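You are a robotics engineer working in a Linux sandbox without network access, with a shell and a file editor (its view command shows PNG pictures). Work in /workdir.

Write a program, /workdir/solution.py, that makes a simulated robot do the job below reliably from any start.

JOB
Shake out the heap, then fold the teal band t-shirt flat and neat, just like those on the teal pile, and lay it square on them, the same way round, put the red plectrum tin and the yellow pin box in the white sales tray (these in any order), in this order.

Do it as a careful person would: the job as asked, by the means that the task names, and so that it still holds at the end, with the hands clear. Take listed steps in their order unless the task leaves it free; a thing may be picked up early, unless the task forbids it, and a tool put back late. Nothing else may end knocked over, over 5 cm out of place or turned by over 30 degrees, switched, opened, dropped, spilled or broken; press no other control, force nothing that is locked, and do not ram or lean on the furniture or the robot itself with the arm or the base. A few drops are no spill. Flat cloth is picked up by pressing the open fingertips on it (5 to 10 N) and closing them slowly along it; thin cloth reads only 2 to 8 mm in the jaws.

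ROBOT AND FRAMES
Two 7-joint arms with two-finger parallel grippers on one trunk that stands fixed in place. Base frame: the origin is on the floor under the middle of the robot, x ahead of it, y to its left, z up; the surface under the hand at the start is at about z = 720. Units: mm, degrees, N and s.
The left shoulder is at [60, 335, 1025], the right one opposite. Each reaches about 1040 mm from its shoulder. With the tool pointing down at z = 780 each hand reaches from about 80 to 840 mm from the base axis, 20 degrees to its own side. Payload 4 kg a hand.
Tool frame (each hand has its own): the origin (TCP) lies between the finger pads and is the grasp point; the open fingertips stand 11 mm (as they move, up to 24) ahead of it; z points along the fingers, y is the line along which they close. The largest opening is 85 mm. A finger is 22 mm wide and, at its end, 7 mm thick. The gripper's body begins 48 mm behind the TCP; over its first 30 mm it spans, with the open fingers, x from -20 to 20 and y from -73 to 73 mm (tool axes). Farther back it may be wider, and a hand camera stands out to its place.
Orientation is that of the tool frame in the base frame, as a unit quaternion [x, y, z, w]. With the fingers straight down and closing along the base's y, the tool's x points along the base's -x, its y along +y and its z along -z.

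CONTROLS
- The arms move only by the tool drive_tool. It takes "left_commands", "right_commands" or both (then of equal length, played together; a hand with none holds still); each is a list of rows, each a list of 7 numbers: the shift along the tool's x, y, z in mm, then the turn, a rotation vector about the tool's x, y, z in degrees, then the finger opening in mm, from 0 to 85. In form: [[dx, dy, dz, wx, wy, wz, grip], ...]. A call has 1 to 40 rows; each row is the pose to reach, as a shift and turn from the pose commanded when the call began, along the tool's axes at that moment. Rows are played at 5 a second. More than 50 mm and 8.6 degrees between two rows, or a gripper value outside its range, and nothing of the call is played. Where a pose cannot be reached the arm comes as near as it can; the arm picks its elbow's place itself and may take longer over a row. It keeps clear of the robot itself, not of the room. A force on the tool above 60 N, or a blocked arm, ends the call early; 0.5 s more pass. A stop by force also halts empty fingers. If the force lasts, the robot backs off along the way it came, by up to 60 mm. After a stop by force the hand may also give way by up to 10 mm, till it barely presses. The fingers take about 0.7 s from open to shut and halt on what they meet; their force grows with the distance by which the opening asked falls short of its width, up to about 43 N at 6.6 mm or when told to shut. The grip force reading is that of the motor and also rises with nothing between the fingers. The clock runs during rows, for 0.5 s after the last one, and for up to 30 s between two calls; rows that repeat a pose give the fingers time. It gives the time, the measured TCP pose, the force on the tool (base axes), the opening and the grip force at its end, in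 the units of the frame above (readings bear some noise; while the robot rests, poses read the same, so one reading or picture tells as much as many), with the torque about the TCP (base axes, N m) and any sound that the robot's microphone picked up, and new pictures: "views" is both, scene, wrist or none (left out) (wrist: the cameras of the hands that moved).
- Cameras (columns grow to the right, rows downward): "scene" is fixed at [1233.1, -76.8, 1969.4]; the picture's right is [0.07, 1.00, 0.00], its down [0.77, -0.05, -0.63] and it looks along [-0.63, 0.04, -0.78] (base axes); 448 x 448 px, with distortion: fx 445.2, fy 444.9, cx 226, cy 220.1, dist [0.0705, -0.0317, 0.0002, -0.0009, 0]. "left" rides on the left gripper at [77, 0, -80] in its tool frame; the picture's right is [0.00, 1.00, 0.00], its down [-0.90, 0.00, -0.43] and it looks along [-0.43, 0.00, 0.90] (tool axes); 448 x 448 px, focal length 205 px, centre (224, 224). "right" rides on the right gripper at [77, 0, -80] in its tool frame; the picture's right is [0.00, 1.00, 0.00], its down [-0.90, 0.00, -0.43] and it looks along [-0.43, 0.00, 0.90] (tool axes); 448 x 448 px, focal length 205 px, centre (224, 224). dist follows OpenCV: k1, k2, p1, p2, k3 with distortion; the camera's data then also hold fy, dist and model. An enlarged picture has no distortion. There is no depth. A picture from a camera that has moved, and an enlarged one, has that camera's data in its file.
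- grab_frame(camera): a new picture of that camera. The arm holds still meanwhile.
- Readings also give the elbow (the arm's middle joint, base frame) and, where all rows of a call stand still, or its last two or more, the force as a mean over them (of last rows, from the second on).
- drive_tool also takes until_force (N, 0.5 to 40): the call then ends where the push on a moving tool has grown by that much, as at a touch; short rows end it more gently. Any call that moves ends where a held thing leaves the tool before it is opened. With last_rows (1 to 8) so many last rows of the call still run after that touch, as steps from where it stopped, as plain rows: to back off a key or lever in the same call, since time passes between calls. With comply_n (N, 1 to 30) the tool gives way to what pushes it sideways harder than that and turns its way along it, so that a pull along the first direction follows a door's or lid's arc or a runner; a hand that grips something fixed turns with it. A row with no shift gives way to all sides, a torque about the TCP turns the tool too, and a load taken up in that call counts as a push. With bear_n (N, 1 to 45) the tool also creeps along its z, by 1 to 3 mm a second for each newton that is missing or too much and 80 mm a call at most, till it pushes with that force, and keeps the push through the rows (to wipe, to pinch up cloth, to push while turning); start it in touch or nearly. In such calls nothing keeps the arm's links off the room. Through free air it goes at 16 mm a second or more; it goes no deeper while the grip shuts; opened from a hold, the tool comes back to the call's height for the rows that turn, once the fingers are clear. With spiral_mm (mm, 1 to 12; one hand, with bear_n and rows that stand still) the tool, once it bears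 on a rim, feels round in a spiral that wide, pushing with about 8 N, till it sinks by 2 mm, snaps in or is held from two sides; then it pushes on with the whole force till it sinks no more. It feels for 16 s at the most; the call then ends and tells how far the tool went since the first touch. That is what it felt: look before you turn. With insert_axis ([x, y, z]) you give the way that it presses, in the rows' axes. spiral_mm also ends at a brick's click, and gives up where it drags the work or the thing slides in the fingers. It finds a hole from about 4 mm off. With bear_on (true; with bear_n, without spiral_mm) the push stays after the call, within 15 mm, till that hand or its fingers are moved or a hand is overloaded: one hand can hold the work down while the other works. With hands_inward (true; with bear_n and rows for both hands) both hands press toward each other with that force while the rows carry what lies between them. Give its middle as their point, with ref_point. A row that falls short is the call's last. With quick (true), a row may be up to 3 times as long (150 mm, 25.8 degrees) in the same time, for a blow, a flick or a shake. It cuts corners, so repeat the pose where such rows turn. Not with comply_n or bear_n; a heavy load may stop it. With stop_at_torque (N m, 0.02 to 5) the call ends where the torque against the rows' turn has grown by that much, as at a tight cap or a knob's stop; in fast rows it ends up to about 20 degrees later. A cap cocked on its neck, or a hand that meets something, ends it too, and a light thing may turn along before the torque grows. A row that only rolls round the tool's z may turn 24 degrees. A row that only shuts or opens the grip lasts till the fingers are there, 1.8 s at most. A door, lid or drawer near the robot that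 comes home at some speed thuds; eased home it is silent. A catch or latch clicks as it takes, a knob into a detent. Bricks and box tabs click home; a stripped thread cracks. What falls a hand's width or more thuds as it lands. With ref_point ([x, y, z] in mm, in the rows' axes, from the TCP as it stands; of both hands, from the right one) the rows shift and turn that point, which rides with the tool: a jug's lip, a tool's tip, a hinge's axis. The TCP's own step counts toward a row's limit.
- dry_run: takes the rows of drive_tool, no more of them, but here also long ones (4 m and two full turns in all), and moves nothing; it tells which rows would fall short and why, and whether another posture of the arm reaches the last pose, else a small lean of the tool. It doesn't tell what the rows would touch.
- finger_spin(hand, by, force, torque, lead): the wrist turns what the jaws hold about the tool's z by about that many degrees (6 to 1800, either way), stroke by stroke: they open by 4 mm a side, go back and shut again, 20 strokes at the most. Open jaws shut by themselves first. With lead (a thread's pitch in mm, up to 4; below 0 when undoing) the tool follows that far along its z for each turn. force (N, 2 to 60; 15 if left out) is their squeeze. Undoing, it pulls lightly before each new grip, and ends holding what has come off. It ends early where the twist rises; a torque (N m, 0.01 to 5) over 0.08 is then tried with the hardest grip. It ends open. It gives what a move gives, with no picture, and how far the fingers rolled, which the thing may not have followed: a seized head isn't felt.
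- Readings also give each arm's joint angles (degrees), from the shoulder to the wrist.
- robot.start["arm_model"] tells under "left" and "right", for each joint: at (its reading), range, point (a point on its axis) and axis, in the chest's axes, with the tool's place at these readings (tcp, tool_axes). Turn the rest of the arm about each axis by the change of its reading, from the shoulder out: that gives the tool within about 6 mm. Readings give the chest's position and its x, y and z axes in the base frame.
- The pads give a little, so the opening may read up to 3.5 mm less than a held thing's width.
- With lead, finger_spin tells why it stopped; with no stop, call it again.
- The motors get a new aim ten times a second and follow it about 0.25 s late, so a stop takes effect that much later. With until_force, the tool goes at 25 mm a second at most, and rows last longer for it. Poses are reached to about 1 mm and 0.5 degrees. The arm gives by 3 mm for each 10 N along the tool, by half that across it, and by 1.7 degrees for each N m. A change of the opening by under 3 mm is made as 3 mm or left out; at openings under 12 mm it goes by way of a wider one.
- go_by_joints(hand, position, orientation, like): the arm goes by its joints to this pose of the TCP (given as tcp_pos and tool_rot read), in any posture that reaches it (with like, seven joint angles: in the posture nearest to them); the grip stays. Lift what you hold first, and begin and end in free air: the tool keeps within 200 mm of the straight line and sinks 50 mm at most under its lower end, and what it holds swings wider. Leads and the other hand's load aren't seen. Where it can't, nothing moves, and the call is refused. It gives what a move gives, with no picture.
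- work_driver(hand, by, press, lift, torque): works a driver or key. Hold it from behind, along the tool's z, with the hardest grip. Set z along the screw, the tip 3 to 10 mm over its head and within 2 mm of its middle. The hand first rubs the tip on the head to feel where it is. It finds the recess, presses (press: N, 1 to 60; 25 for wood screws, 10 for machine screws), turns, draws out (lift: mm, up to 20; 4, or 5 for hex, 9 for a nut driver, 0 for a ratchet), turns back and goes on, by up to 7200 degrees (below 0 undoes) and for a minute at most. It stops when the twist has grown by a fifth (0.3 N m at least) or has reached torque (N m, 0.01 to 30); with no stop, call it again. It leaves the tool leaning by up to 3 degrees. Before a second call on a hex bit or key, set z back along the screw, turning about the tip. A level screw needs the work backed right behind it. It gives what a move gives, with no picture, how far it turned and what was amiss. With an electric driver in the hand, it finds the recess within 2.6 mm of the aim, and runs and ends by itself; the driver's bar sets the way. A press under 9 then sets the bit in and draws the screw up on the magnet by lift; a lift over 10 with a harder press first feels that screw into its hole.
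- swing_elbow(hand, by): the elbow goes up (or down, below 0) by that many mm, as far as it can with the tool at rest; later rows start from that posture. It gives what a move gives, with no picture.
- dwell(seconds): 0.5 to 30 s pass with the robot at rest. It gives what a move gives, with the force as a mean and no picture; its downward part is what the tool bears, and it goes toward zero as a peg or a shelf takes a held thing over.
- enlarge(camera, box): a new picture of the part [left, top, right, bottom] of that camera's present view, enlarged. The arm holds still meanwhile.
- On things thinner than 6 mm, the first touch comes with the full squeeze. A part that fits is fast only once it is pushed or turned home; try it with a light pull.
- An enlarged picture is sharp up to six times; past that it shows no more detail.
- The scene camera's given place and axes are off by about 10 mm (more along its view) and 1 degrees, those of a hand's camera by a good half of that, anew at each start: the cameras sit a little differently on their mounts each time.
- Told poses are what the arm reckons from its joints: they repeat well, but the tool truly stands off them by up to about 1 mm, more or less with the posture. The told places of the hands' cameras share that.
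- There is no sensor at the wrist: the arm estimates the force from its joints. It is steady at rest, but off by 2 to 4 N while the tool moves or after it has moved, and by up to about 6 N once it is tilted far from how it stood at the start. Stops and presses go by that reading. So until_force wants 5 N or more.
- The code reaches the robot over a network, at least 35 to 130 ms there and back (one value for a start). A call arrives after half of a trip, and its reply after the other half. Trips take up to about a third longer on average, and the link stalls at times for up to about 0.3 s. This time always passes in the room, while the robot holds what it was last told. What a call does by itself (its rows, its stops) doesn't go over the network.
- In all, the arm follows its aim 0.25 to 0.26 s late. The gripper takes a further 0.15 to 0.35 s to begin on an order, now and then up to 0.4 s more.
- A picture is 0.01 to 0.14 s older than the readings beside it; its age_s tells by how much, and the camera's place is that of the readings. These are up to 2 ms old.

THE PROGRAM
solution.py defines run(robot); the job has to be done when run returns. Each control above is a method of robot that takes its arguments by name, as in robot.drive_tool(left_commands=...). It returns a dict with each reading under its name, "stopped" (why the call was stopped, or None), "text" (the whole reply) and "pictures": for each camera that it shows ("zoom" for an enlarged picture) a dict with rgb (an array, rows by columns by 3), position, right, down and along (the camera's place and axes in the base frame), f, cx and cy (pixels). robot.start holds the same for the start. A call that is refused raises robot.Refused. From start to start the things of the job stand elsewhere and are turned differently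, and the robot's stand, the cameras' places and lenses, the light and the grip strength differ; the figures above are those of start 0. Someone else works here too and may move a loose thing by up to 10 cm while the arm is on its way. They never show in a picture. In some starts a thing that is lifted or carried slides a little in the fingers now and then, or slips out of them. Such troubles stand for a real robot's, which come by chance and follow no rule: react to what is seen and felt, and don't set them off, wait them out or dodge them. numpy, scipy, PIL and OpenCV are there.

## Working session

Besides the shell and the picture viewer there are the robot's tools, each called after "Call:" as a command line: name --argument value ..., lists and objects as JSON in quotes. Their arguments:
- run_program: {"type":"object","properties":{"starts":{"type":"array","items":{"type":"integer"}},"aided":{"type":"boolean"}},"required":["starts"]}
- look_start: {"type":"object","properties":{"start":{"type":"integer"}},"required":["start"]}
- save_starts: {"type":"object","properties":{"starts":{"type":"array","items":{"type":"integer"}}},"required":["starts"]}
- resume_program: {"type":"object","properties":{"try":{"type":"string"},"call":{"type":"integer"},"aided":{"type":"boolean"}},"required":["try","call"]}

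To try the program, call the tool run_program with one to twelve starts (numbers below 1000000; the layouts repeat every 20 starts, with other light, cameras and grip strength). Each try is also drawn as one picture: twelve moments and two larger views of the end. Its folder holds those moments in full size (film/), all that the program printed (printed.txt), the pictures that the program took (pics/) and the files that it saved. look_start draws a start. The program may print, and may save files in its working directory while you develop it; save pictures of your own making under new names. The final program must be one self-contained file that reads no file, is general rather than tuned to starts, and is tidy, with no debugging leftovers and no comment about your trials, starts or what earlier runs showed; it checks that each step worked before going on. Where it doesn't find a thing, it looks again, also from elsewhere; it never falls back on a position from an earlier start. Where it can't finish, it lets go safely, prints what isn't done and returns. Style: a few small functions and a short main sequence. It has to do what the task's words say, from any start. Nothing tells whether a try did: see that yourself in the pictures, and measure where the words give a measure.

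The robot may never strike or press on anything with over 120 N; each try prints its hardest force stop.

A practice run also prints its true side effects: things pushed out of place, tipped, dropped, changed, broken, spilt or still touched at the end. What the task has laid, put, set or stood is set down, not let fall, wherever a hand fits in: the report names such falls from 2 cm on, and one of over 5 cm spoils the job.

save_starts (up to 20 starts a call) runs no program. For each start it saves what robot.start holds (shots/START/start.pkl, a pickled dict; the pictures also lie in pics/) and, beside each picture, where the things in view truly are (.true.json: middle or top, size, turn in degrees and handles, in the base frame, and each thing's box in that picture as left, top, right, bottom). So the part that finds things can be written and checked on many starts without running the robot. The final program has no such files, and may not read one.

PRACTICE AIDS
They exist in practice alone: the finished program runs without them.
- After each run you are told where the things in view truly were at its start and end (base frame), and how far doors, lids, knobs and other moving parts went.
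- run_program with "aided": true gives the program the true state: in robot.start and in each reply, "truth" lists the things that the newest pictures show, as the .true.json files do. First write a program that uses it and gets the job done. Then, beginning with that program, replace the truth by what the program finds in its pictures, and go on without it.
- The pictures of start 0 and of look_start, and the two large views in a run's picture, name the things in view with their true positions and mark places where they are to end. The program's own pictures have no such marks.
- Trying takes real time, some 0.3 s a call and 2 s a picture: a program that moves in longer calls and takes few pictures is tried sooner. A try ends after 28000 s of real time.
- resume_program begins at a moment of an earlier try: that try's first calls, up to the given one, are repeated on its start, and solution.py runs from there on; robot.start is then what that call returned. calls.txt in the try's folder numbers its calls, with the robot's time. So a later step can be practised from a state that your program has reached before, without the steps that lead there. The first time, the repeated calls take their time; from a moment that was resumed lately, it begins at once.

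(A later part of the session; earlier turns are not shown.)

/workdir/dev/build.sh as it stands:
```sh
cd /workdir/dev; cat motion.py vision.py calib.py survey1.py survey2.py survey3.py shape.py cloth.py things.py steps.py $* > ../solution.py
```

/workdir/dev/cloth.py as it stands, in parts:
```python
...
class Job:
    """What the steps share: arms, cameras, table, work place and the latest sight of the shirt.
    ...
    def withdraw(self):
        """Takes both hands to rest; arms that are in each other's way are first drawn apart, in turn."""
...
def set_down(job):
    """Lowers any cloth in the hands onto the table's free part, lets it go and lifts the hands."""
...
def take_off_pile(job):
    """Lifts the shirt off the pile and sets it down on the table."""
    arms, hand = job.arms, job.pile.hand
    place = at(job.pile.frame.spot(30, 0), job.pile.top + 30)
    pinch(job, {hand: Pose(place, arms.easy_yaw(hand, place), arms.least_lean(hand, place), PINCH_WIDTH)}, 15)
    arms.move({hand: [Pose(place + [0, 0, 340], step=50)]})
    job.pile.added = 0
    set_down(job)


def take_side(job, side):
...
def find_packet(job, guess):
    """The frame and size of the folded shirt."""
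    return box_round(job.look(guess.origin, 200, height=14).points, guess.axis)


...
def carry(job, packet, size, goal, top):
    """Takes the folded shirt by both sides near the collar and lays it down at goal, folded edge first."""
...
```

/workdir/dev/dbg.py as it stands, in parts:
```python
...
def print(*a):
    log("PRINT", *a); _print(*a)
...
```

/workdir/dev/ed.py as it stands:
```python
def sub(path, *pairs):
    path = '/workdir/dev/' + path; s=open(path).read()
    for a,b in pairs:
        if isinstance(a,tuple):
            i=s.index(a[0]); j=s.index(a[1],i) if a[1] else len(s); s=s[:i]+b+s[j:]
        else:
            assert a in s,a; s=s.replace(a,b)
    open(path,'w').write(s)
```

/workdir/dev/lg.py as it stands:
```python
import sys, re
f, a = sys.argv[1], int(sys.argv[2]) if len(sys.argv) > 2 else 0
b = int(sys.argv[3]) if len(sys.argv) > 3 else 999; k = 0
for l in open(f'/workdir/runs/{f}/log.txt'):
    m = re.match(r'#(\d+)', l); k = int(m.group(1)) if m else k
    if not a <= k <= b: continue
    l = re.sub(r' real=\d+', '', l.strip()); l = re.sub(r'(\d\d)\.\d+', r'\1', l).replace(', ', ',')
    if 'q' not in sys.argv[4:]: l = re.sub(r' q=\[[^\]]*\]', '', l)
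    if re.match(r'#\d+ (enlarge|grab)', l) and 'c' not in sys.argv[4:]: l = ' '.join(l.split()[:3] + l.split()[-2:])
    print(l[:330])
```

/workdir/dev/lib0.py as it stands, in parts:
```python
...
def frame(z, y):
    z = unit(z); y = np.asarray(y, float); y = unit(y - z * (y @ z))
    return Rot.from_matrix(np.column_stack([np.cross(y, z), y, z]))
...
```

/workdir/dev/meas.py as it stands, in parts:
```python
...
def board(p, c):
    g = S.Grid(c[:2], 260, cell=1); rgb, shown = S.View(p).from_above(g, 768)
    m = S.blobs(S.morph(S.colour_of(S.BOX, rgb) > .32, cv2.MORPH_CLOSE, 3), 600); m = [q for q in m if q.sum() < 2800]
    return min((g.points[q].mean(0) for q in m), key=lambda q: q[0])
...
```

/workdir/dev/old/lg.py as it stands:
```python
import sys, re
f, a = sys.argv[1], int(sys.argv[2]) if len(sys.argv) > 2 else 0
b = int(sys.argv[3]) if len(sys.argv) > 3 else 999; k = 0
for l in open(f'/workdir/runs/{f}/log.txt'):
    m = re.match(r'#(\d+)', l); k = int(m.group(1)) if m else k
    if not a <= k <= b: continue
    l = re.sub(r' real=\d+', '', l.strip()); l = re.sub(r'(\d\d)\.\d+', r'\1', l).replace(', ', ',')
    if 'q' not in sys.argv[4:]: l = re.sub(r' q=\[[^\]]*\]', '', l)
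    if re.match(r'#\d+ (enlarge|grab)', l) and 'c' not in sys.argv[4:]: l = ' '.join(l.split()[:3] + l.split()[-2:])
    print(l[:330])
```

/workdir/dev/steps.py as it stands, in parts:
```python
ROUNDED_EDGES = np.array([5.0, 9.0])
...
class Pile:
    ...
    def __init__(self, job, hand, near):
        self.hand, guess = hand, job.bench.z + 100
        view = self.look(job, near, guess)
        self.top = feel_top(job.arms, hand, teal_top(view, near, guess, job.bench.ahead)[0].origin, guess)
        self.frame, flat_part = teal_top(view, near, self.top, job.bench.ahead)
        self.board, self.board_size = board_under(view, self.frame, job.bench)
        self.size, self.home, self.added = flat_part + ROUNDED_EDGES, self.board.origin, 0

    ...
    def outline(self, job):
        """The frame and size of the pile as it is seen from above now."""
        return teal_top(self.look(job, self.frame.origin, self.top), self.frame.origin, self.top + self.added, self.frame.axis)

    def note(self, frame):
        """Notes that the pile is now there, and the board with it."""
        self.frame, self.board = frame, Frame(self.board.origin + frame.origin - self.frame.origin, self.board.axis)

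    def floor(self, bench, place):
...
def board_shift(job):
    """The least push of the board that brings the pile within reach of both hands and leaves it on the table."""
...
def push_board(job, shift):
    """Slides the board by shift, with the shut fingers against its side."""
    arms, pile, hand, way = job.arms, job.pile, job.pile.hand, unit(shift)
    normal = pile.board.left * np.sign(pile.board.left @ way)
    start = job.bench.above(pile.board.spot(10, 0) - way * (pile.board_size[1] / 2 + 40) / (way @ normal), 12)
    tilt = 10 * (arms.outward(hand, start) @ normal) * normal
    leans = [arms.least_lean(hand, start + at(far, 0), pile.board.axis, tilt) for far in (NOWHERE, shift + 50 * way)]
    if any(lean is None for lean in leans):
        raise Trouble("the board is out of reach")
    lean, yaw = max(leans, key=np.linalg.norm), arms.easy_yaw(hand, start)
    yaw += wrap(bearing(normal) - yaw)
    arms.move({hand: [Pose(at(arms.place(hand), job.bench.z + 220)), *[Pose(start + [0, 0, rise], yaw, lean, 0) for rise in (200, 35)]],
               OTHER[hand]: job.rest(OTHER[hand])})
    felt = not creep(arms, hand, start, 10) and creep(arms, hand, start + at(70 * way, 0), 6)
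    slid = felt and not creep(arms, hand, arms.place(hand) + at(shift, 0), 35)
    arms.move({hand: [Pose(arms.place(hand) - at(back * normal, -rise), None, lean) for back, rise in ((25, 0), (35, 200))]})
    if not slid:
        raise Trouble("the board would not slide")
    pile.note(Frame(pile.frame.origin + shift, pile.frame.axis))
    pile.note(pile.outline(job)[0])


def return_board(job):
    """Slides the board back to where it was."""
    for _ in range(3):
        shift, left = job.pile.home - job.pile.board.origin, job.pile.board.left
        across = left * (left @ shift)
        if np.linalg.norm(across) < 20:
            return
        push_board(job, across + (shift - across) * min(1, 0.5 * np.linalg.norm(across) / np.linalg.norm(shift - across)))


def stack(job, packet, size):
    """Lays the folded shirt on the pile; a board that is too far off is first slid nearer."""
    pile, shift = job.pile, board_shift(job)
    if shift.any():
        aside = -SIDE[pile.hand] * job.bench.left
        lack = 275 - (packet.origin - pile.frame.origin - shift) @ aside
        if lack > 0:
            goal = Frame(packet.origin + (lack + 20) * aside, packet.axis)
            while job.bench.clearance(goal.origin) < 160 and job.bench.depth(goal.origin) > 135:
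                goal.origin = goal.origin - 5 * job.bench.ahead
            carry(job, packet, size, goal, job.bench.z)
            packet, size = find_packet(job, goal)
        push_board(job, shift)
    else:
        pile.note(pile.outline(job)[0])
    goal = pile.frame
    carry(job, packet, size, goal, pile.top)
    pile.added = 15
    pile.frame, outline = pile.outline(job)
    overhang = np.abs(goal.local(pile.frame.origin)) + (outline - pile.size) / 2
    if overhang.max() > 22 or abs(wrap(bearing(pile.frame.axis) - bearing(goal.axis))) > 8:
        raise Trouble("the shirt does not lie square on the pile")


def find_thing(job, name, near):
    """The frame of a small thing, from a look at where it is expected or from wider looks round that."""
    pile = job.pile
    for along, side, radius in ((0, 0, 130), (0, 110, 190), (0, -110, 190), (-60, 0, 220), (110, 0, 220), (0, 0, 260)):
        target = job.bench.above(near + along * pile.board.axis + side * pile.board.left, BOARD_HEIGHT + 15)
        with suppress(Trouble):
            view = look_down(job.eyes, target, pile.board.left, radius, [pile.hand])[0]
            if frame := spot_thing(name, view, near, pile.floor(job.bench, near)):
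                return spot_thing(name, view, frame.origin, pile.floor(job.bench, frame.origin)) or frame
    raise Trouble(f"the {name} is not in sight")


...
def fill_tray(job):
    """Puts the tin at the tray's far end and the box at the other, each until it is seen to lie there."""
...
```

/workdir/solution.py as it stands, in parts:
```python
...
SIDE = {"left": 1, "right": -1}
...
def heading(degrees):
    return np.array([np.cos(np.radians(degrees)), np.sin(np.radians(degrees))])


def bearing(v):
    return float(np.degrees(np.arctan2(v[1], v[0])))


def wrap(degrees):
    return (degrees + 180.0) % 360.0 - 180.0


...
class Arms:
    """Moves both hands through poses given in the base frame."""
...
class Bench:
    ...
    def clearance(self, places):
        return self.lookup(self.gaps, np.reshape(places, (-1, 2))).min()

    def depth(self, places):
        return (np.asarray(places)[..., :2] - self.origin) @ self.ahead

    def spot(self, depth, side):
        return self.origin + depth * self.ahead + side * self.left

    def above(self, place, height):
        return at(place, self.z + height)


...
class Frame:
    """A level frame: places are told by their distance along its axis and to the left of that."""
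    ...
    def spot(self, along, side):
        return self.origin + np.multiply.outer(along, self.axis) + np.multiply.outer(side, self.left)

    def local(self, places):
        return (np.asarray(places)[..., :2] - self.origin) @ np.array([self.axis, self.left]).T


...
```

View /workdir/v/b.png

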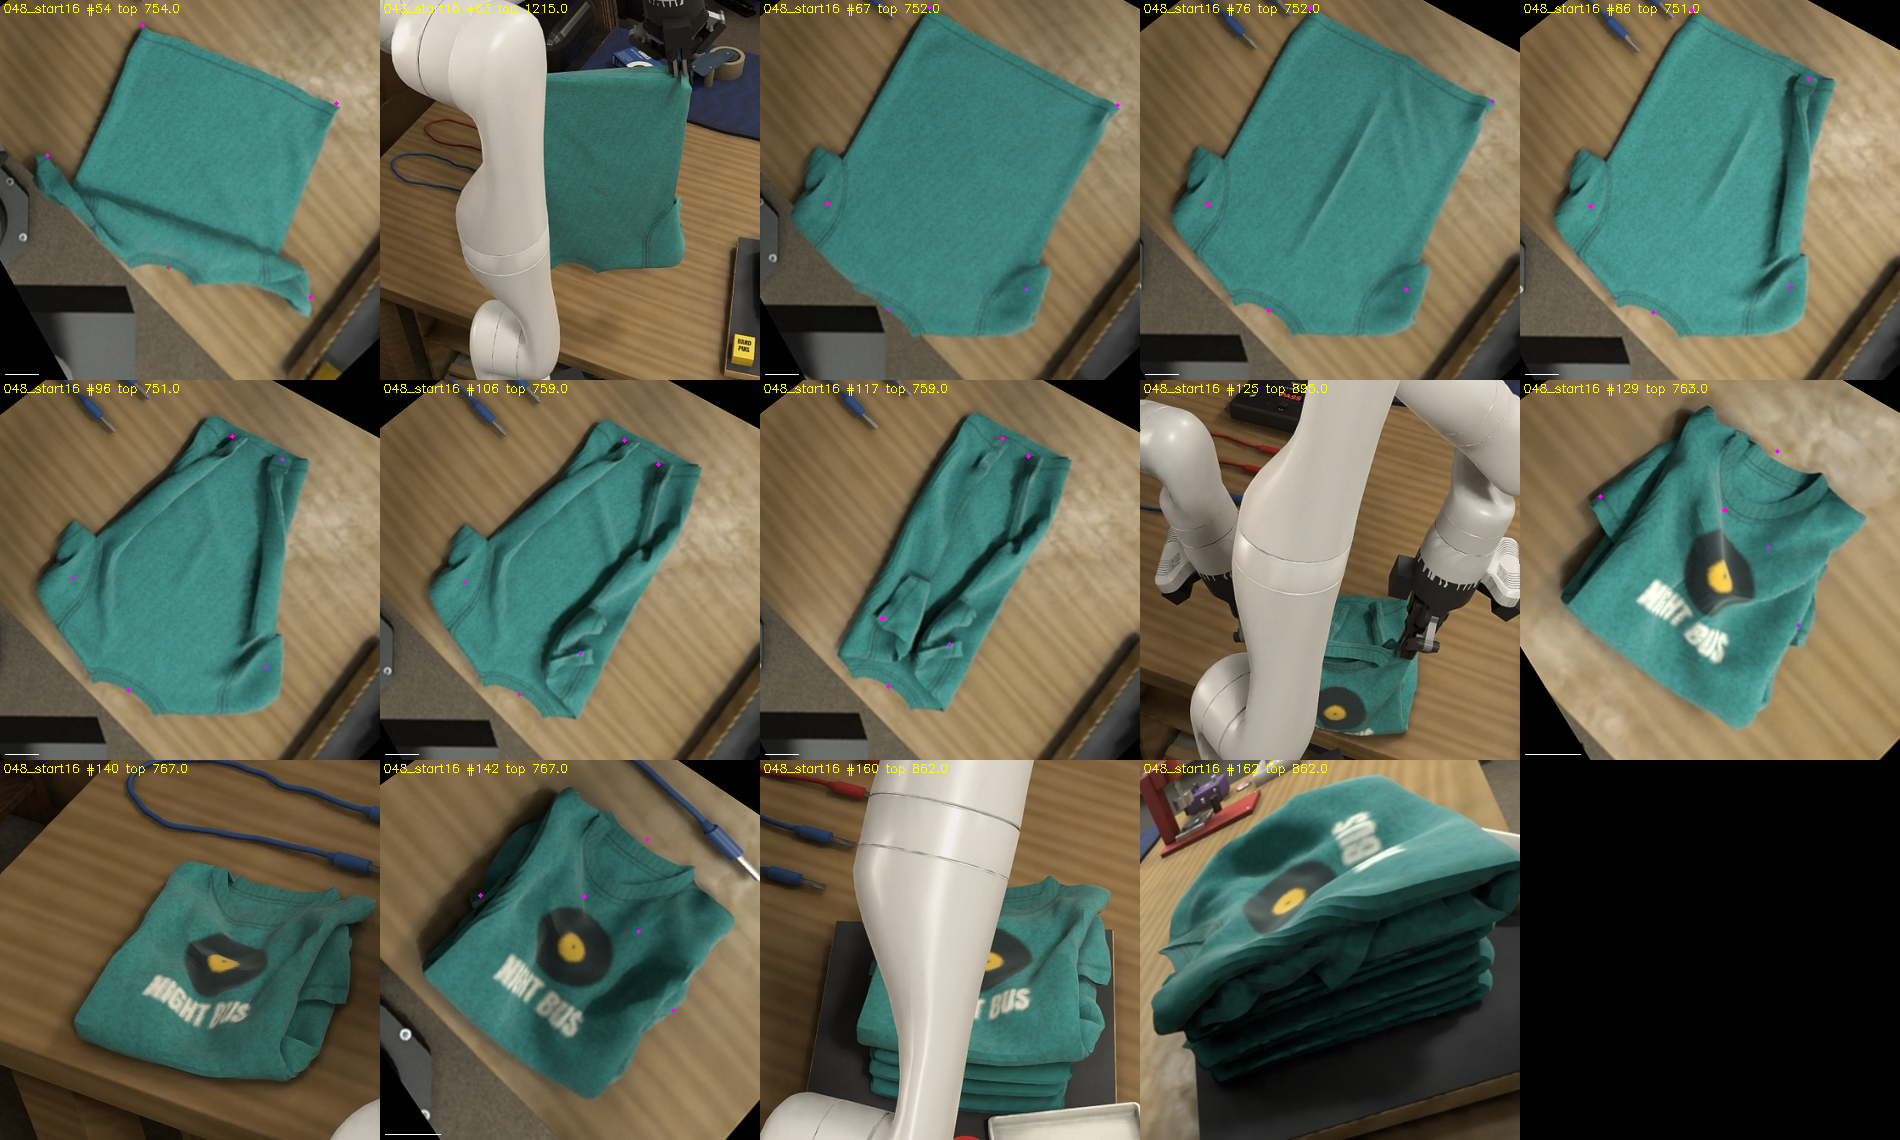

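```bash
cd /workdir && python dev/show.py 048_start36,048_start56 6 320 2 'lay_flat|fold|stack' ; python dev/lg.py 048_start16 118 177 | cut -c1-200
```

```text
#118 enlarge right 759 @fold/fold_sides/look
widths [(30,91,-88),(100,89,-89),(170,87,-88),(250,91,-92),(330,87,-90),(400,83,-85)] -1 428
#119 t=226 n=7 l [288,-429,757] F[-1.5,0.1,-0.4] o=39 r [208,-578,752] F[1.2,-1.4,0.6] o=40 @fold/fold_in_half/fold_in_half/pinch
#120 t=227 n=3 l [288,-427,746] F[-1.5,0.8,6.5] o=40 r [208,-578,747] F[0.5,-0.3,4.1] o=40 @fold/fold_in_half/fold_in_half/pinch
#121 t=230 n=9 l [301,-438,748] F[-4.8,0.7,8.2] o=4.0 r [223,-586,748] F[-1.1,0.5,7.4] o=4.8 @fold/fold_in_half/fold_in_half/pinch
#122 t=234 n=16 l [254,-409,889] F[-0.1,-0.3,0.1] o=3.5 r [174,-560,894] F[-0.1,-1.6,-0.2] o=4.8 @fold/fold_in_half/fold_in_half/draw_nearer
#123 t=235 n=1 l [254,-409,888] F[0.4,-0.9,0.2] o=3.5 r [174,-560,894] F[0.0,-1.5,-0.2] o=4.8 @fold/fold_in_half/fold_in_half/draw_nearer/arrive
#124 t=236 n=1 l [252,-413,898] F[-0.6,0.3,-3.2] o=3.5 r [175,-560,897] F[0.7,-1.5,-0.2] o=4.8 @fold/fold_in_half/fold_in_half/draw_nearer/arrive
drawn 223
#125 enlarge scene 895 @fold/fold_in_half/fold_in_half/snap
#126 t=240 n=13 l [460,-512,762] F[-2.9,-1.7,0.1] o=3.5 r [397,-683,768] F[0.4,0.7,-0.3] o=4.8 @fold/fold_in_half/fold_in_half/turn_over
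#127 t=243 n=8 l [487,-524,841] F[-0.8,0.9,-2.3] o=23 r [423,-697,842] F[0.9,-1.2,0.7] o=23 @fold/fold_in_half/fold_in_half/turn_over/let_go
#128 t=247 n=8 l [400,-390,969] F[-2.6,-0.9,-0.1] o=85 r [241,-634,1022] F[0.9,0.1,-0.8] o=85 @fold/find_packet/look
#129 enlarge left 763 @fold/find_packet/look
#130 enlarge right 763 @fold/find_packet/look
box [ 370. -566.] -31 [223. 201.]
PRINT The folded shirt measures 223 x 201 mm,those on the pile 215 x 186 mm.
untidy 0.88
#131 t=249 n=4 l [422,-497,754] F[-2.3,-1.8,1.6] o=58 r [341,-642,755] F[0.4,-1.3,-1.0] o=58 @stack/carry/pinch
#132 t=250 n=3 l [423,-499,749] F[-1.4,1.0,4.2] o=59 r [341,-639,748] F[0.1,-1.8,4.8] o=58 @stack/carry/pinch
#133 t=258 n=9 l [409,-530,748] F[-1.2,1.2,10] o=7.7 r [356,-613,750] F[1.8,1.6,8.9] o=10 @stack/carry/pinch
#134 t=263 n=20 l [485,-195,910] F[-2.1,-1.3,-2.8] o=7.3 r [434,-282,913] F[1.4,-0.6,-0.2] o=9.9 @stack/carry
#135 t=264 n=1 l [485,-195,909] F[-2.1,-1.3,-2.8] o=7.3 r [434,-283,913] F[1.3,-0.6,-0.3] o=9.9 @stack/carry/arrive
#136 t=266 n=1 l [485,-195,919] F[-2.2,-0.8,-0.8] o=7.3 r [432,-281,919] F[1.0,0.3,-1.0] o=9.9 @stack/carry/arrive
#137 t=269 n=14 l [589,-260,757] F[-2.6,-0.3,0.4] o=7.3 r [537,-346,757] F[-0.1,-1.0,2.4] o=9.9 @stack/carry
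#138 t=272 n=8 l [604,-234,831] F[-0.6,-1.5,-0.9] o=26 r [521,-371,832] F[0.1,0.3,-0.9] o=26 @stack/carry/let_go
#139 t=276 n=9 l [510,452,1125] F[-1.1,-1.5,0.0] o=84 r [496,-931,1121] F[-1.2,0.7,0.2] o=85 @stack
#140 enlarge scene 767 @stack/snap
#141 t=279 n=7 l [577,-133,1011] F[-2.6,-1.1,-0.6] o=84 r [474,-357,991] F[0.9,-0.9,-0.1] o=85 @stack/find_packet/look
#142 enlarge left 767 @stack/find_packet/look
#143 enlarge right 767 @stack/find_packet/look
box [ 554. -304.] -36 [217. 196.]
#144 t=284 n=12 l [511,450,1125] F[-1.2,0.4,-1.0] o=84 r [23,-1036,787] F[-0.1,-0.1,0.1] o=0.0 @stack/push_board
#145 t=287 n=4 r [26,-1040,759] F[0.6,-0.5,1.3] o=0.0 @stack/push_board/creep
#146 t=289 n=9 r [41,-1018,758] F[0.6,-1.2,-0.9] o=0.0 !stopped in row 5 (right hand): the force on the tool changed by as much as was asked; the commanded pose now lies on the row's line,as far along
#147 t=302 n=40 r [215,-767,762] F[-8.2,-9.3,6.3] o=0.0 @stack/push_board/creep
#148 t=308 n=16 r [295,-654,757] F[-1.4,-5.1,5.7] o=0.0 @stack/push_board/creep
#149 t=310 n=3 r [275,-680,955] F[-0.8,-1.0,0.6] o=0.0 @stack/push_board
#150 t=311 n=2 l [511,452,1123] F[-1.0,-1.5,1.7] o=84 @stack/push_board/outline/look
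#151 t=312 n=6 r [362,-507,1038] F[-0.2,-1.0,0.2] o=85 @stack/push_board/outline/look
#152 enlarge right 767 @stack/push_board/outline/look
box [ 372. -550.] -29 [208. 178.]
top [ 372. -550.] -29 [208. 178.]
#153 t=315 n=9 l [614,-248,752] F[-2.6,-1.5,-2.4] o=56 r [523,-381,755] F[-1.0,-0.4,-0.3] o=56 @stack/carry/pinch
#154 t=317 n=3 l [615,-250,749] F[-1.8,3.1,6.8] o=56 r [524,-379,748] F[-2.3,-3.2,5.6] o=56 @stack/carry/pinch
#155 t=321 n=9 l [600,-274,749] F[-2.5,0.9,7.0] o=8.4 r [540,-358,751] F[-0.3,-1.2,6.9] o=8.8 @stack/carry/pinch
#156 t=326 n=23 l [302,-444,998] F[-1.5,-1.7,-1.4] o=7.9 r [250,-544,1004] F[-0.8,-0.4,-2.4] o=8.4 @stack/carry
#157 t=329 n=14 l [413,-503,842] F[-1.5,-0.5,0.6] o=7.9 r [361,-606,845] F[0.0,-0.2,0.4] o=8.4 @stack/carry
#158 t=332 n=8 l [426,-477,914] F[-1.9,-1.4,-1.1] o=26 r [347,-632,919] F[-1.5,-0.8,-0.7] o=25 @stack/carry/let_go
#159 t=336 n=10 l [513,453,1123] F[-3.1,0.0,0.6] o=85 r [497,-930,1118] F[-1.0,0.2,0.0] o=85 @stack
#160 enlarge scene 862 @stack/snap
#161 t=339 n=11 l [538,-366,841] F[-5.3,1.6,-3.6] o=85 @stack/side_view
#162 enlarge left 862 @stack/side_view
#163 t=343 n=11 l [514,449,1131] F[-1.9,-1.4,-1.0] o=85 @stack/outline/look
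#164 t=345 n=1 l [512,450,1132] F[-0.8,-2.3,-1.2] o=85 @stack/outline/look/arrive
#165 t=345 n=1 l [511,453,1122] F[0.6,-1.7,-0.2] o=85 @stack/outline/look/arrive
#166 t=348 n=6 r [341,-506,1037] F[-0.1,-0.3,-0.2] o=85 @stack/outline/look
#167 enlarge right 862 @stack/outline/look
box [ 368. -552.] -28 [218. 202.]
top [ 368. -552.] -28 [218. 202.]
#168 t=350 n=8 l [511,453,1124] F[-2.4,-0.3,1.8] o=85 r [444,-391,791] F[-0.6,-1.6,-0.9] o=0.0 @return_board/push_board
#169 t=352 n=5 r [445,-392,755] F[0.8,-0.6,-0.1] o=0.0 @return_board/push_board/creep
#170 t=354 n=9 r [439,-402,756] F[-0.4,-0.8,0.2] o=0.0 !stopped in row 3 (right hand): the force on the tool changed by as much as was asked; the commanded pose now lies on the row's line,as far along
#171 t=367 n=40 r [273,-665,757] F[8.4,7.2,3.4] o=0.0 @return_board/push_board/creep
#172 t=372 n=14 r [206,-767,756] F[3.1,4.5,-0.8] o=0.0 @return_board/push_board/creep
#173 t=374 n=3 r [223,-739,956] F[-0.6,0.7,0.4] o=0.0 @return_board/push_board
#174 t=375 n=2 l [511,452,1123] F[-1.0,-1.2,-0.3] o=85 @return_board/push_board/outline/look
#175 t=377 n=6 r [68,-846,1104] F[-0.8,-1.2,0.4] o=85 @return_board/push_board/outline/look
#176 enlarge right 860 @return_board/push_board/outline/look
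box [  98. -899.] -46 [219. 200.]
top [  98. -899.] -46 [219. 200.]
#177 t=380 n=6 l [511,452,1124] F[-0.4,-0.5,1.2] o=85 r [498,-927,1118] F[-1.4,0.3,-0.9] o=85 @withdraw
```

View /workdir/v/b.png

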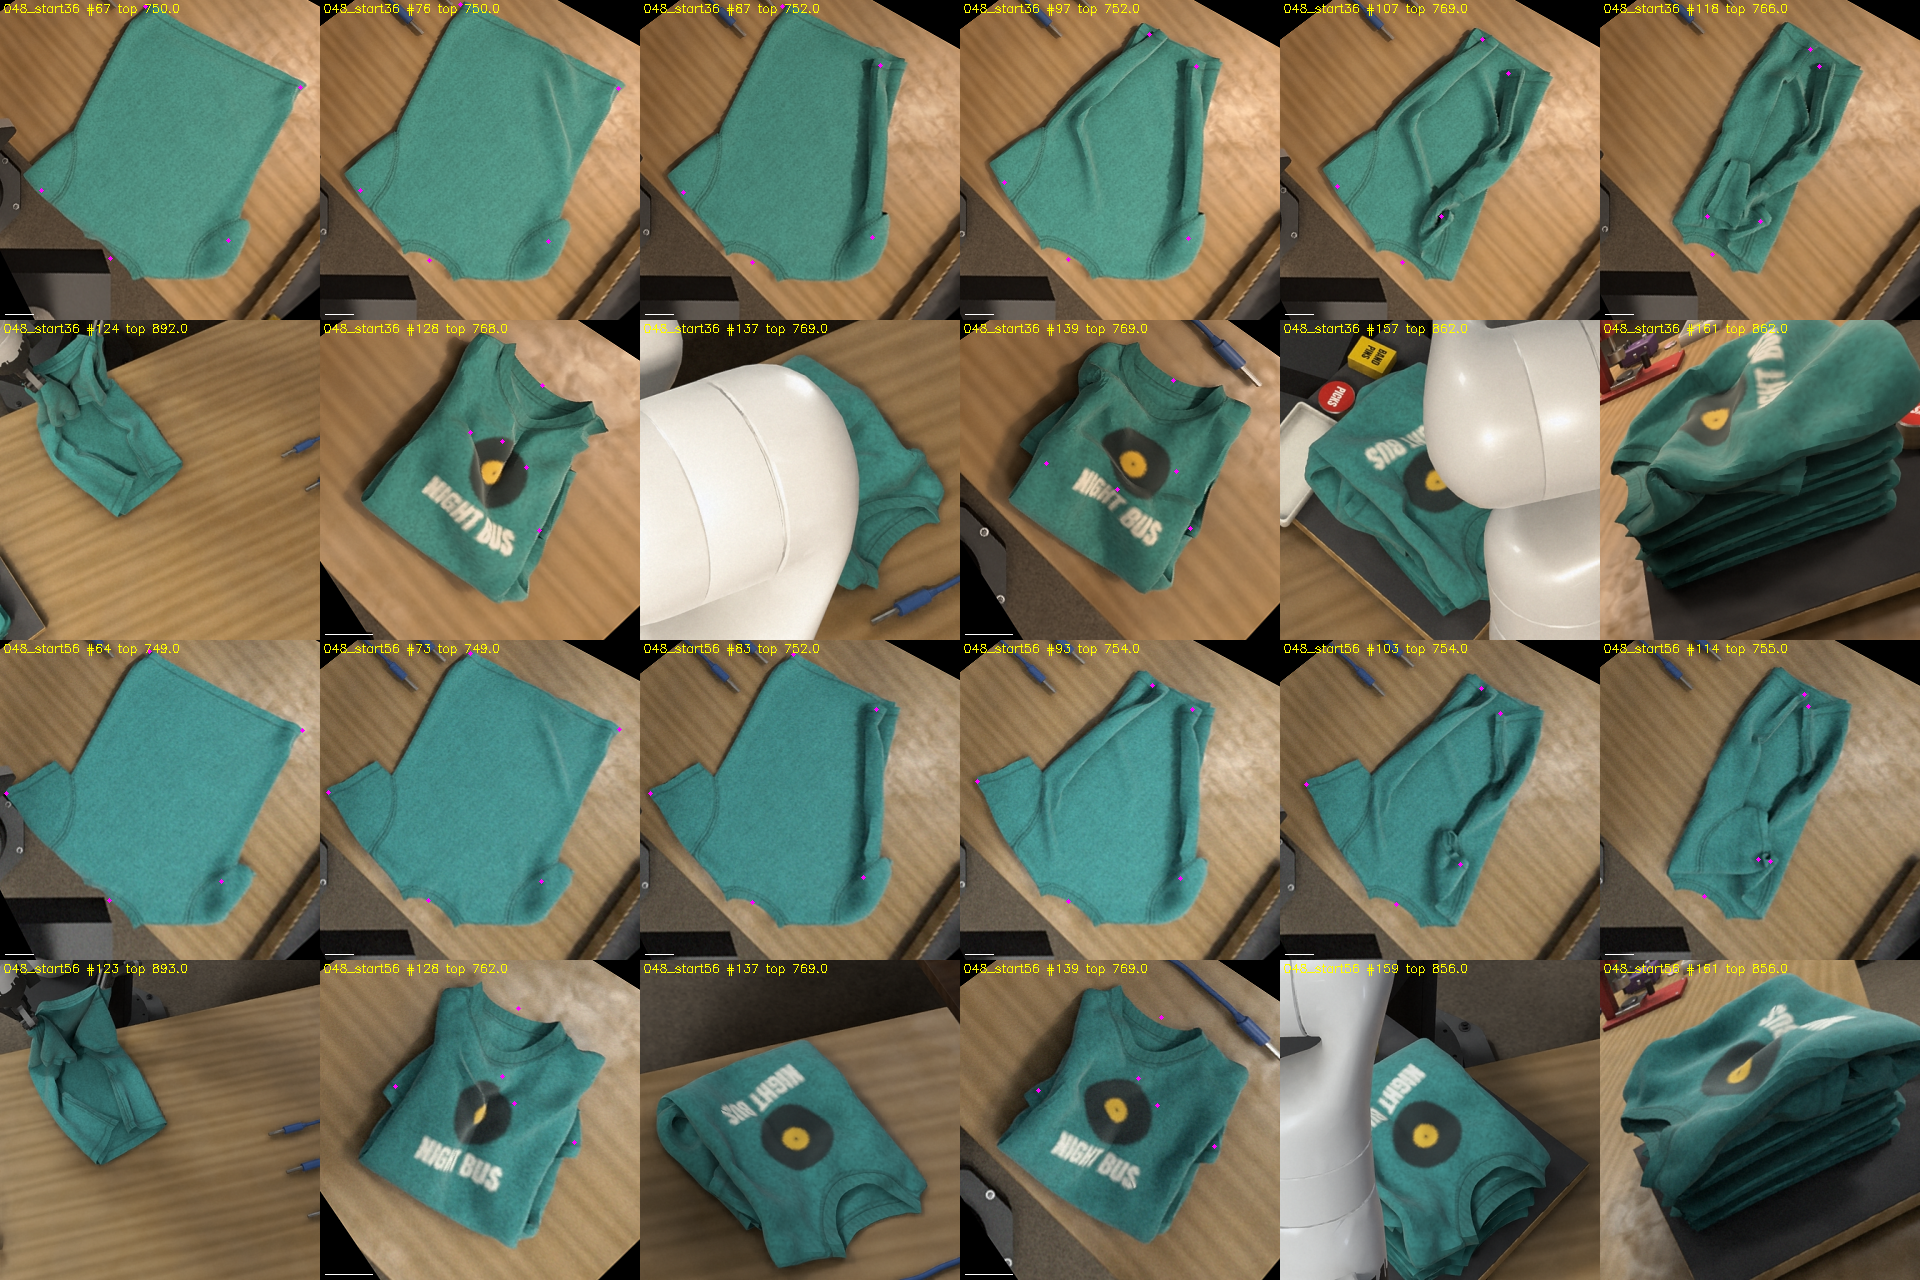

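```bash
cd /workdir && python dev/show.py 048_start12,048_start13,048_start19 6 320 2 'lay_flat|fold|stack'; for s in 16 36 56; do python dev/lg.py 048_start$s 138 177 | grep -v "pinch\|arrive" | grep "push_board\|top" | cut -c1-130; done
```

```text
#144 t=284 n=12 l [511,450,1125] F[-1.2,0.4,-1.0] o=84 r [23,-1036,787] F[-0.1,-0.1,0.1] o=0.0 @stack/push_board
#145 t=287 n=4 r [26,-1040,759] F[0.6,-0.5,1.3] o=0.0 @stack/push_board/creep
#146 t=289 n=9 r [41,-1018,758] F[0.6,-1.2,-0.9] o=0.0 !stopped in row 5 (right hand): the force on the tool changed by as much as
#147 t=302 n=40 r [215,-767,762] F[-8.2,-9.3,6.3] o=0.0 @stack/push_board/creep
#148 t=308 n=16 r [295,-654,757] F[-1.4,-5.1,5.7] o=0.0 @stack/push_board/creep
#149 t=310 n=3 r [275,-680,955] F[-0.8,-1.0,0.6] o=0.0 @stack/push_board
#150 t=311 n=2 l [511,452,1123] F[-1.0,-1.5,1.7] o=84 @stack/push_board/outline/look
#151 t=312 n=6 r [362,-507,1038] F[-0.2,-1.0,0.2] o=85 @stack/push_board/outline/look
#152 enlarge right 767 @stack/push_board/outline/look
top [ 372. -550.] -29 [208. 178.]
top [ 368. -552.] -28 [218. 202.]
#168 t=350 n=8 l [511,453,1124] F[-2.4,-0.3,1.8] o=85 r [444,-391,791] F[-0.6,-1.6,-0.9] o=0.0 @return_board/push_board
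#169 t=352 n=5 r [445,-392,755] F[0.8,-0.6,-0.1] o=0.0 @return_board/push_board/creep
#170 t=354 n=9 r [439,-402,756] F[-0.4,-0.8,0.2] o=0.0 !stopped in row 3 (right hand): the force on the tool changed by as much as
#171 t=367 n=40 r [273,-665,757] F[8.4,7.2,3.4] o=0.0 @return_board/push_board/creep
#172 t=372 n=14 r [206,-767,756] F[3.1,4.5,-0.8] o=0.0 @return_board/push_board/creep
#173 t=374 n=3 r [223,-739,956] F[-0.6,0.7,0.4] o=0.0 @return_board/push_board
#174 t=375 n=2 l [511,452,1123] F[-1.0,-1.2,-0.3] o=85 @return_board/push_board/outline/look
#175 t=377 n=6 r [68,-846,1104] F[-0.8,-1.2,0.4] o=85 @return_board/push_board/outline/look
#176 enlarge right 860 @return_board/push_board/outline/look
top [  98. -899.] -46 [219. 200.]
#141 t=276 n=12 l [510,453,1124] F[-2.0,-1.1,0.2] o=85 r [36,-1045,792] F[-4.3,0.4,-0.2] o=0.0 @stack/push_board
#142 t=279 n=5 r [36,-1039,751] F[-2.8,-0.3,-0.2] o=0.0 @stack/push_board/creep
#143 t=281 n=9 r [47,-1023,753] F[-4.3,-1.0,-1.4] o=0.0 !stopped in row 4 (right hand): the force on the tool changed by as much a
#144 t=294 n=40 r [208,-756,758] F[-10,-8.8,2.9] o=0.0 @stack/push_board/creep
#145 t=298 n=10 r [256,-680,753] F[-7.4,-10,1.8] o=0.0 @stack/push_board/creep
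#146 t=300 n=3 r [238,-705,950] F[-4.0,0.2,-0.8] o=0.0 @stack/push_board
#147 t=301 n=2 l [511,452,1125] F[-0.9,0.7,1.3] o=85 @stack/push_board/outline/look
#148 t=303 n=5 r [316,-529,1037] F[-5.5,1.1,-1.1] o=84 @stack/push_board/outline/look
#149 enlarge right 769 @stack/push_board/outline/look
top [ 328. -572.] -26 [203. 174.]
top [ 317. -574.] -24 [223. 183.]
#165 t=342 n=9 l [512,452,1122] F[-1.5,1.1,0.7] o=85 r [391,-409,790] F[-2.8,-0.9,-1.7] o=0.0 @return_board/push_board
#166 t=345 n=5 r [391,-410,755] F[-3.7,-1.3,-0.1] o=0.0 @return_board/push_board/creep
#167 t=346 n=9 r [386,-419,754] F[-2.9,0.9,-1.7] o=0.0 !stopped in row 3 (right hand): the force on the tool changed by as much as
#168 t=360 n=40 r [234,-693,754] F[0.6,6.1,-1.1] o=0.0 @return_board/push_board/creep
#169 t=363 n=9 r [200,-759,755] F[1.3,5.8,-1.9] o=0.0 @return_board/push_board/creep
#170 t=365 n=3 r [217,-733,955] F[-3.3,-2.1,-1.2] o=0.0 @return_board/push_board
#171 t=366 n=2 l [511,452,1123] F[-0.1,0.2,0.1] o=85 @return_board/push_board/outline/look
#172 t=368 n=7 r [62,-843,1105] F[-2.4,-0.7,-2.3] o=85 @return_board/push_board/outline/look
#173 enlarge right 860 @return_board/push_board/outline/look
top [  98. -894.] -41 [222. 185.]
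#141 t=309 n=12 l [514,452,1122] F[-0.1,0.8,0.4] o=85 r [23,-1037,790] F[-0.7,0.0,1.5] o=0.0 @stack/push_board
#142 t=312 n=5 r [24,-1040,758] F[0.2,0.1,1.4] o=0.0 @stack/push_board/creep
#143 t=314 n=9 r [40,-1017,757] F[1.0,-0.3,0.8] o=0.0 !stopped in row 5 (right hand): the force on the tool changed by as much as 
#144 t=327 n=40 r [216,-768,761] F[-6.9,-9.6,7.9] o=0.0 @stack/push_board/creep
#145 t=334 n=16 r [294,-655,758] F[-6.4,-10,2.1] o=0.0 @stack/push_board/creep
#146 t=336 n=3 r [278,-681,955] F[0.5,0.6,1.5] o=0.0 @stack/push_board
#147 t=337 n=2 l [511,453,1123] F[0.0,0.3,-0.5] o=85 @stack/push_board/outline/look
#148 t=339 n=5 r [363,-509,1037] F[0.6,1.9,0.7] o=85 @stack/push_board/outline/look
#149 enlarge right 769 @stack/push_board/outline/look
top [ 350. -536.] -16 [209. 177.]
top [ 348. -535.] -17 [214. 197.]
#165 t=380 n=9 l [511,454,1123] F[0.7,0.2,0.2] o=85 r [414,-372,791] F[-0.3,-0.6,0.7] o=0.0 @return_board/push_board
#166 t=382 n=5 r [413,-371,755] F[-0.7,0.7,2.4] o=0.0 @return_board/push_board/creep
#167 t=384 n=9 r [406,-383,755] F[1.4,1.8,0.3] o=0.0 !stopped in row 3 (right hand): the force on the tool changed by as much as w
#168 t=397 n=40 r [256,-657,757] F[5.6,10,4.1] o=0.0 @return_board/push_board/creep
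#169 t=403 n=14 r [199,-762,755] F[3.9,7.0,-1.3] o=0.0 @return_board/push_board/creep
#170 t=405 n=3 r [214,-735,956] F[-0.3,0.6,-1.0] o=0.0 @return_board/push_board
#171 t=406 n=2 l [512,453,1123] F[0.7,0.4,0.2] o=85 @return_board/push_board/outline/look
#172 t=408 n=7 r [71,-843,1105] F[-0.5,0.8,1.0] o=85 @return_board/push_board/outline/look
#173 enlarge right 856 @return_board/push_board/outline/look
top [ 119. -903.] -39 [216. 195.]
```

View /workdir/v/b.png

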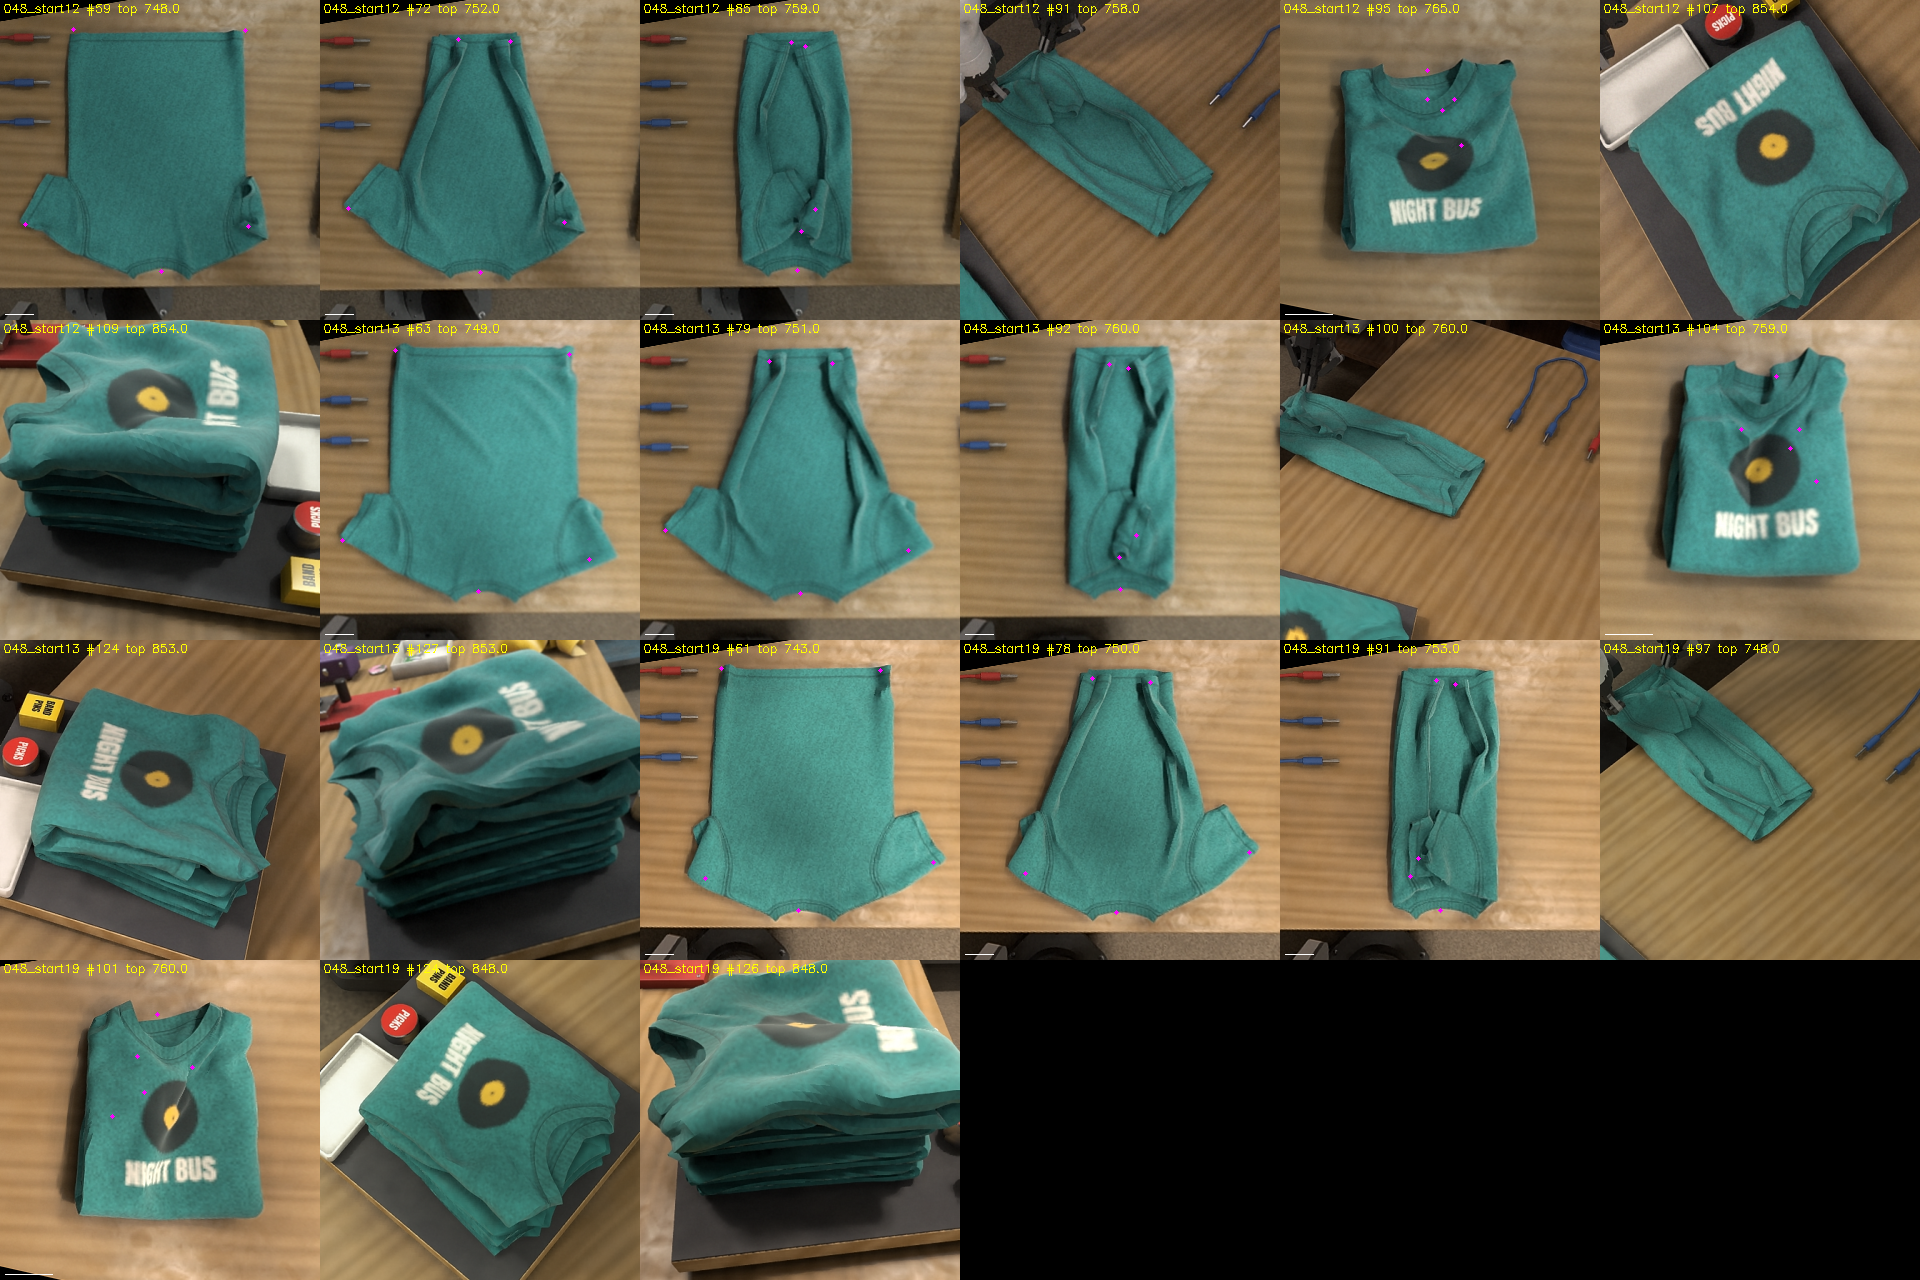

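```bash
cd /workdir && python - <<'E'
import sys; sys.path.insert(0,'dev')
from ed import sub
sub('steps.py',
("self.size, self.home, self.added = flat_part + ROUNDED_EDGES, self.board.origin, 0", "self.size, self.home, self.added = flat_part + ROUNDED_EDGES, self.board, 0"),
("        self.frame, self.board = frame, Frame(self.board.origin + frame.origin - self.frame.origin, self.board.axis)\n",
"""        axis = heading(bearing(self.board.axis) + bearing(frame.axis) - bearing(self.frame.axis))
        self.frame, self.board = frame, Frame(frame.spot(*self.frame.local(self.board.origin)), axis)
"""),
('''    """Slides the board by shift, with the shut fingers against its side."""''', '''    """Pushes the board by shift, with the shut fingers against its side, off its middle if it has to be turned back."""'''),
("""    start = job.bench.above(pile.board.spot(10, 0) - way""", """    offset = 7 + normal @ pile.board.left * np.clip(wrap(bearing(pile.home.axis) - bearing(pile.board.axis)), -10, 10)
    start = job.bench.above(pile.board.spot(offset, 0) - way"""),
(("def return_board", "def stack"), '''def slide_board(job, goal):
    """Slides the board's middle to goal, in stages that are short enough for it to keep its course."""
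    for _ in range(4):
        shift, left = goal - job.pile.board.origin, job.pile.board.left
        across = left * (left @ shift)
        if np.linalg.norm(across) < 20:
            return
        shift = across + (shift - across) * min(1, 0.5 * np.linalg.norm(across) / max(1, np.linalg.norm(shift - across)))
        push_board(job, shift / np.ceil(np.linalg.norm(shift) / 250))


def return_board(job):
    slide_board(job, job.pile.home.origin)


def make_room(job, packet, size, shift):
    """Moves the folded shirt aside if the shifted board would come too near it. Gives its frame and size."""
    bench, aside = job.bench, -SIDE[job.pile.hand] * job.bench.left
    lack = 275 - (packet.origin - job.pile.frame.origin - shift) @ aside
    if lack <= 0:
        return packet, size
    goal = Frame(packet.origin + (lack + 20) * aside, packet.axis)
    while bench.clearance(goal.origin) < 160 and bench.depth(goal.origin) > 135:
        goal.origin = goal.origin - 5 * bench.ahead
    carry(job, packet, size, goal, bench.z)
    return find_packet(job, goal)


'''),
(("    pile, shift = job.pile, board_shift(job)", "    goal = pile.frame\n"), '''    pile = job.pile
    pile.note(pile.outline(job)[0])
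    if (shift := board_shift(job)).any():
        packet, size = make_room(job, packet, size, shift)
        slide_board(job, pile.board.origin + shift)
'''))
sub('cloth.py', ("""    job.pile.added = 0
    set_down(job)
""", """    job.pile.added = 0
    set_down(job)
    job.pile.frame = job.pile.outline(job)[0]
"""))
E
sh dev/build.sh && python dev/dry.py | grep -v "tin\|box\|measures\|drawn"; cp solution.py dev/old/cand_049.py
cat > dev/e10.py <<'E'


_run, _push = run, push_board
def _say(job, what):
    p = job.pile; t = [x for x in job.arms.reading.get("truth") or [] if x["name"] == "black merch board"]
    print(what, "board", p.board.origin.round(), round(bearing(p.board.axis), 1), "off home", (p.board.origin - p.home.origin).round(), [(x["centre"], x["yaw"]) for x in t])
def push_board(job, shift):
    _push(job, shift); _say(job, f"pushed {shift.round()}")
def run(robot):
    if "truth" not in robot.start:
        return _run(robot)
    job = Job(Arms(robot)); pile = job.pile
    pile.note(pile.outline(job)[0]); _say(job, "start")
    slide_board(job, pile.board.origin + board_shift(job)); print("rest", board_shift(job))
    return_board(job)
    if job.far_hand:
        fill_tray(job)
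    job.withdraw()
E
sh dev/build.sh e10.py
```

```text
   carry [639. -12.] [ 603. -447.] depths 266.0 208.0 clear -132.0
0 done t 201 work [404. -24.] 0 None depth 30.0 shift [0. 0.]
   push [-31. 177.] depth after 212.0
   carry [746.   1.] [ 766. -280.] depths 227.0 250.0 clear 41.0
   push [  31. -177.] depth after 245.0
1 done t 232 work [549.   3.] 0 None depth 30.0 shift [-31. 177.]
   push [-27. 137.] depth after 224.0
   carry [692.   9.] [ 717. -340.] depths 228.0 261.0 clear 2.0
   push [  27. -137.] depth after 254.0
2 done t 231 work [494.  13.] 0 None depth 30.0 shift [-27. 137.]
   carry [639.  64.] [ 644. -376.] depths 264.0 276.0 clear -123.0
3 done t 201 work [404.  67.] 0 None depth 30.0 shift [0. 0.]
   push [-65. 200.] depth after 165.0
   carry [792.  14.] [ 768. -301.] depths 227.0 203.0 clear 81.0
   push [  65. -200.] depth after 230.0
5 done t 236 work [595.  14.] 0 None depth 30.0 shift [-65. 200.]
   carry [642.  89.] [ 539. -390.] depths 357.0 270.0 clear -124.0
7 done t 199 work [315. 100.] 0 None depth 30.0 shift [0. 0.]
   push [-50. 141.] depth after 185.0
   carry [ 638. -267.] [ 496. -575.] depths 361.0 222.0 clear 32.0
   push [  50. -141.] depth after 236.0
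9 done t 235 work [ 351. -265.] 0 None depth 75.0 shift [-50. 141.]
   push [-41. 113.] depth after 172.0
   carry [799.  -9.] [ 780. -323.] depths 227.0 209.0 clear -13.0
   push [  41. -113.] depth after 213.0
13 done t 229 work [601.  -8.] 0 None depth 30.0 shift [-41. 113.]
   carry [638. 101.] [ 563. -325.] depths 318.0 242.0 clear -126.0
15 done t 200 work [350. 101.] 0 None depth 30.0 shift [0. 0.]
   nearest binds -105 -62
   carry [ 377. -577.] [ 552. -296.] depths 208.0 133.0 clear 164.0
   push [126. 181.] depth after 201.0
   push [126. 181.] depth after 163.0
   carry [ 552. -296.] [ 392. -553.] depths 133.0 201.0 clear 257.0
   push [-126. -181.] depth after 201.0
   push [-126. -181.] depth after 240.0
16 done t 296 work [ 220. -504.] 20 right depth 45.0 shift [251. 361.]
   nearest binds -200 -15
   nearest binds -200 -8
[np.float64(312.50705177949015), np.float64(726.2829012746812)] -14.96781548522938 -7.840247345311752
   carry [638. 186.] [ 466. -247.] depths 417.0 245.0 clear -128.0
18 done t 202 work [341. 186.] 0 None depth 120.0 shift [0. 0.]
   push [-58. 160.] depth after 156.0
   carry [754. -34.] [ 719. -378.] depths 228.0 194.0 clear 44.0
   push [  58. -160.] depth after 214.0
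19 done t 233 work [556. -34.] 0 None depth 30.0 shift [-58. 160.]
```

```bash
cd /workdir && python - <<'E'
s=open('dev/e10.py').read().replace("    if job.far_hand:\n        fill_tray(job)\n    job.withdraw()\n","")
open('dev/e10.py','w').write(s)
E
sh dev/build.sh e10.py; tail -8 solution.py
```

```text
    _push(job, shift); _say(job, f"pushed {shift.round()}")
def run(robot):
    if "truth" not in robot.start:
        return _run(robot)
    job = Job(Arms(robot)); pile = job.pile
    pile.note(pile.outline(job)[0]); _say(job, "start")
    slide_board(job, pile.board.origin + board_shift(job)); print("rest", board_shift(job))
    return_board(job)
```

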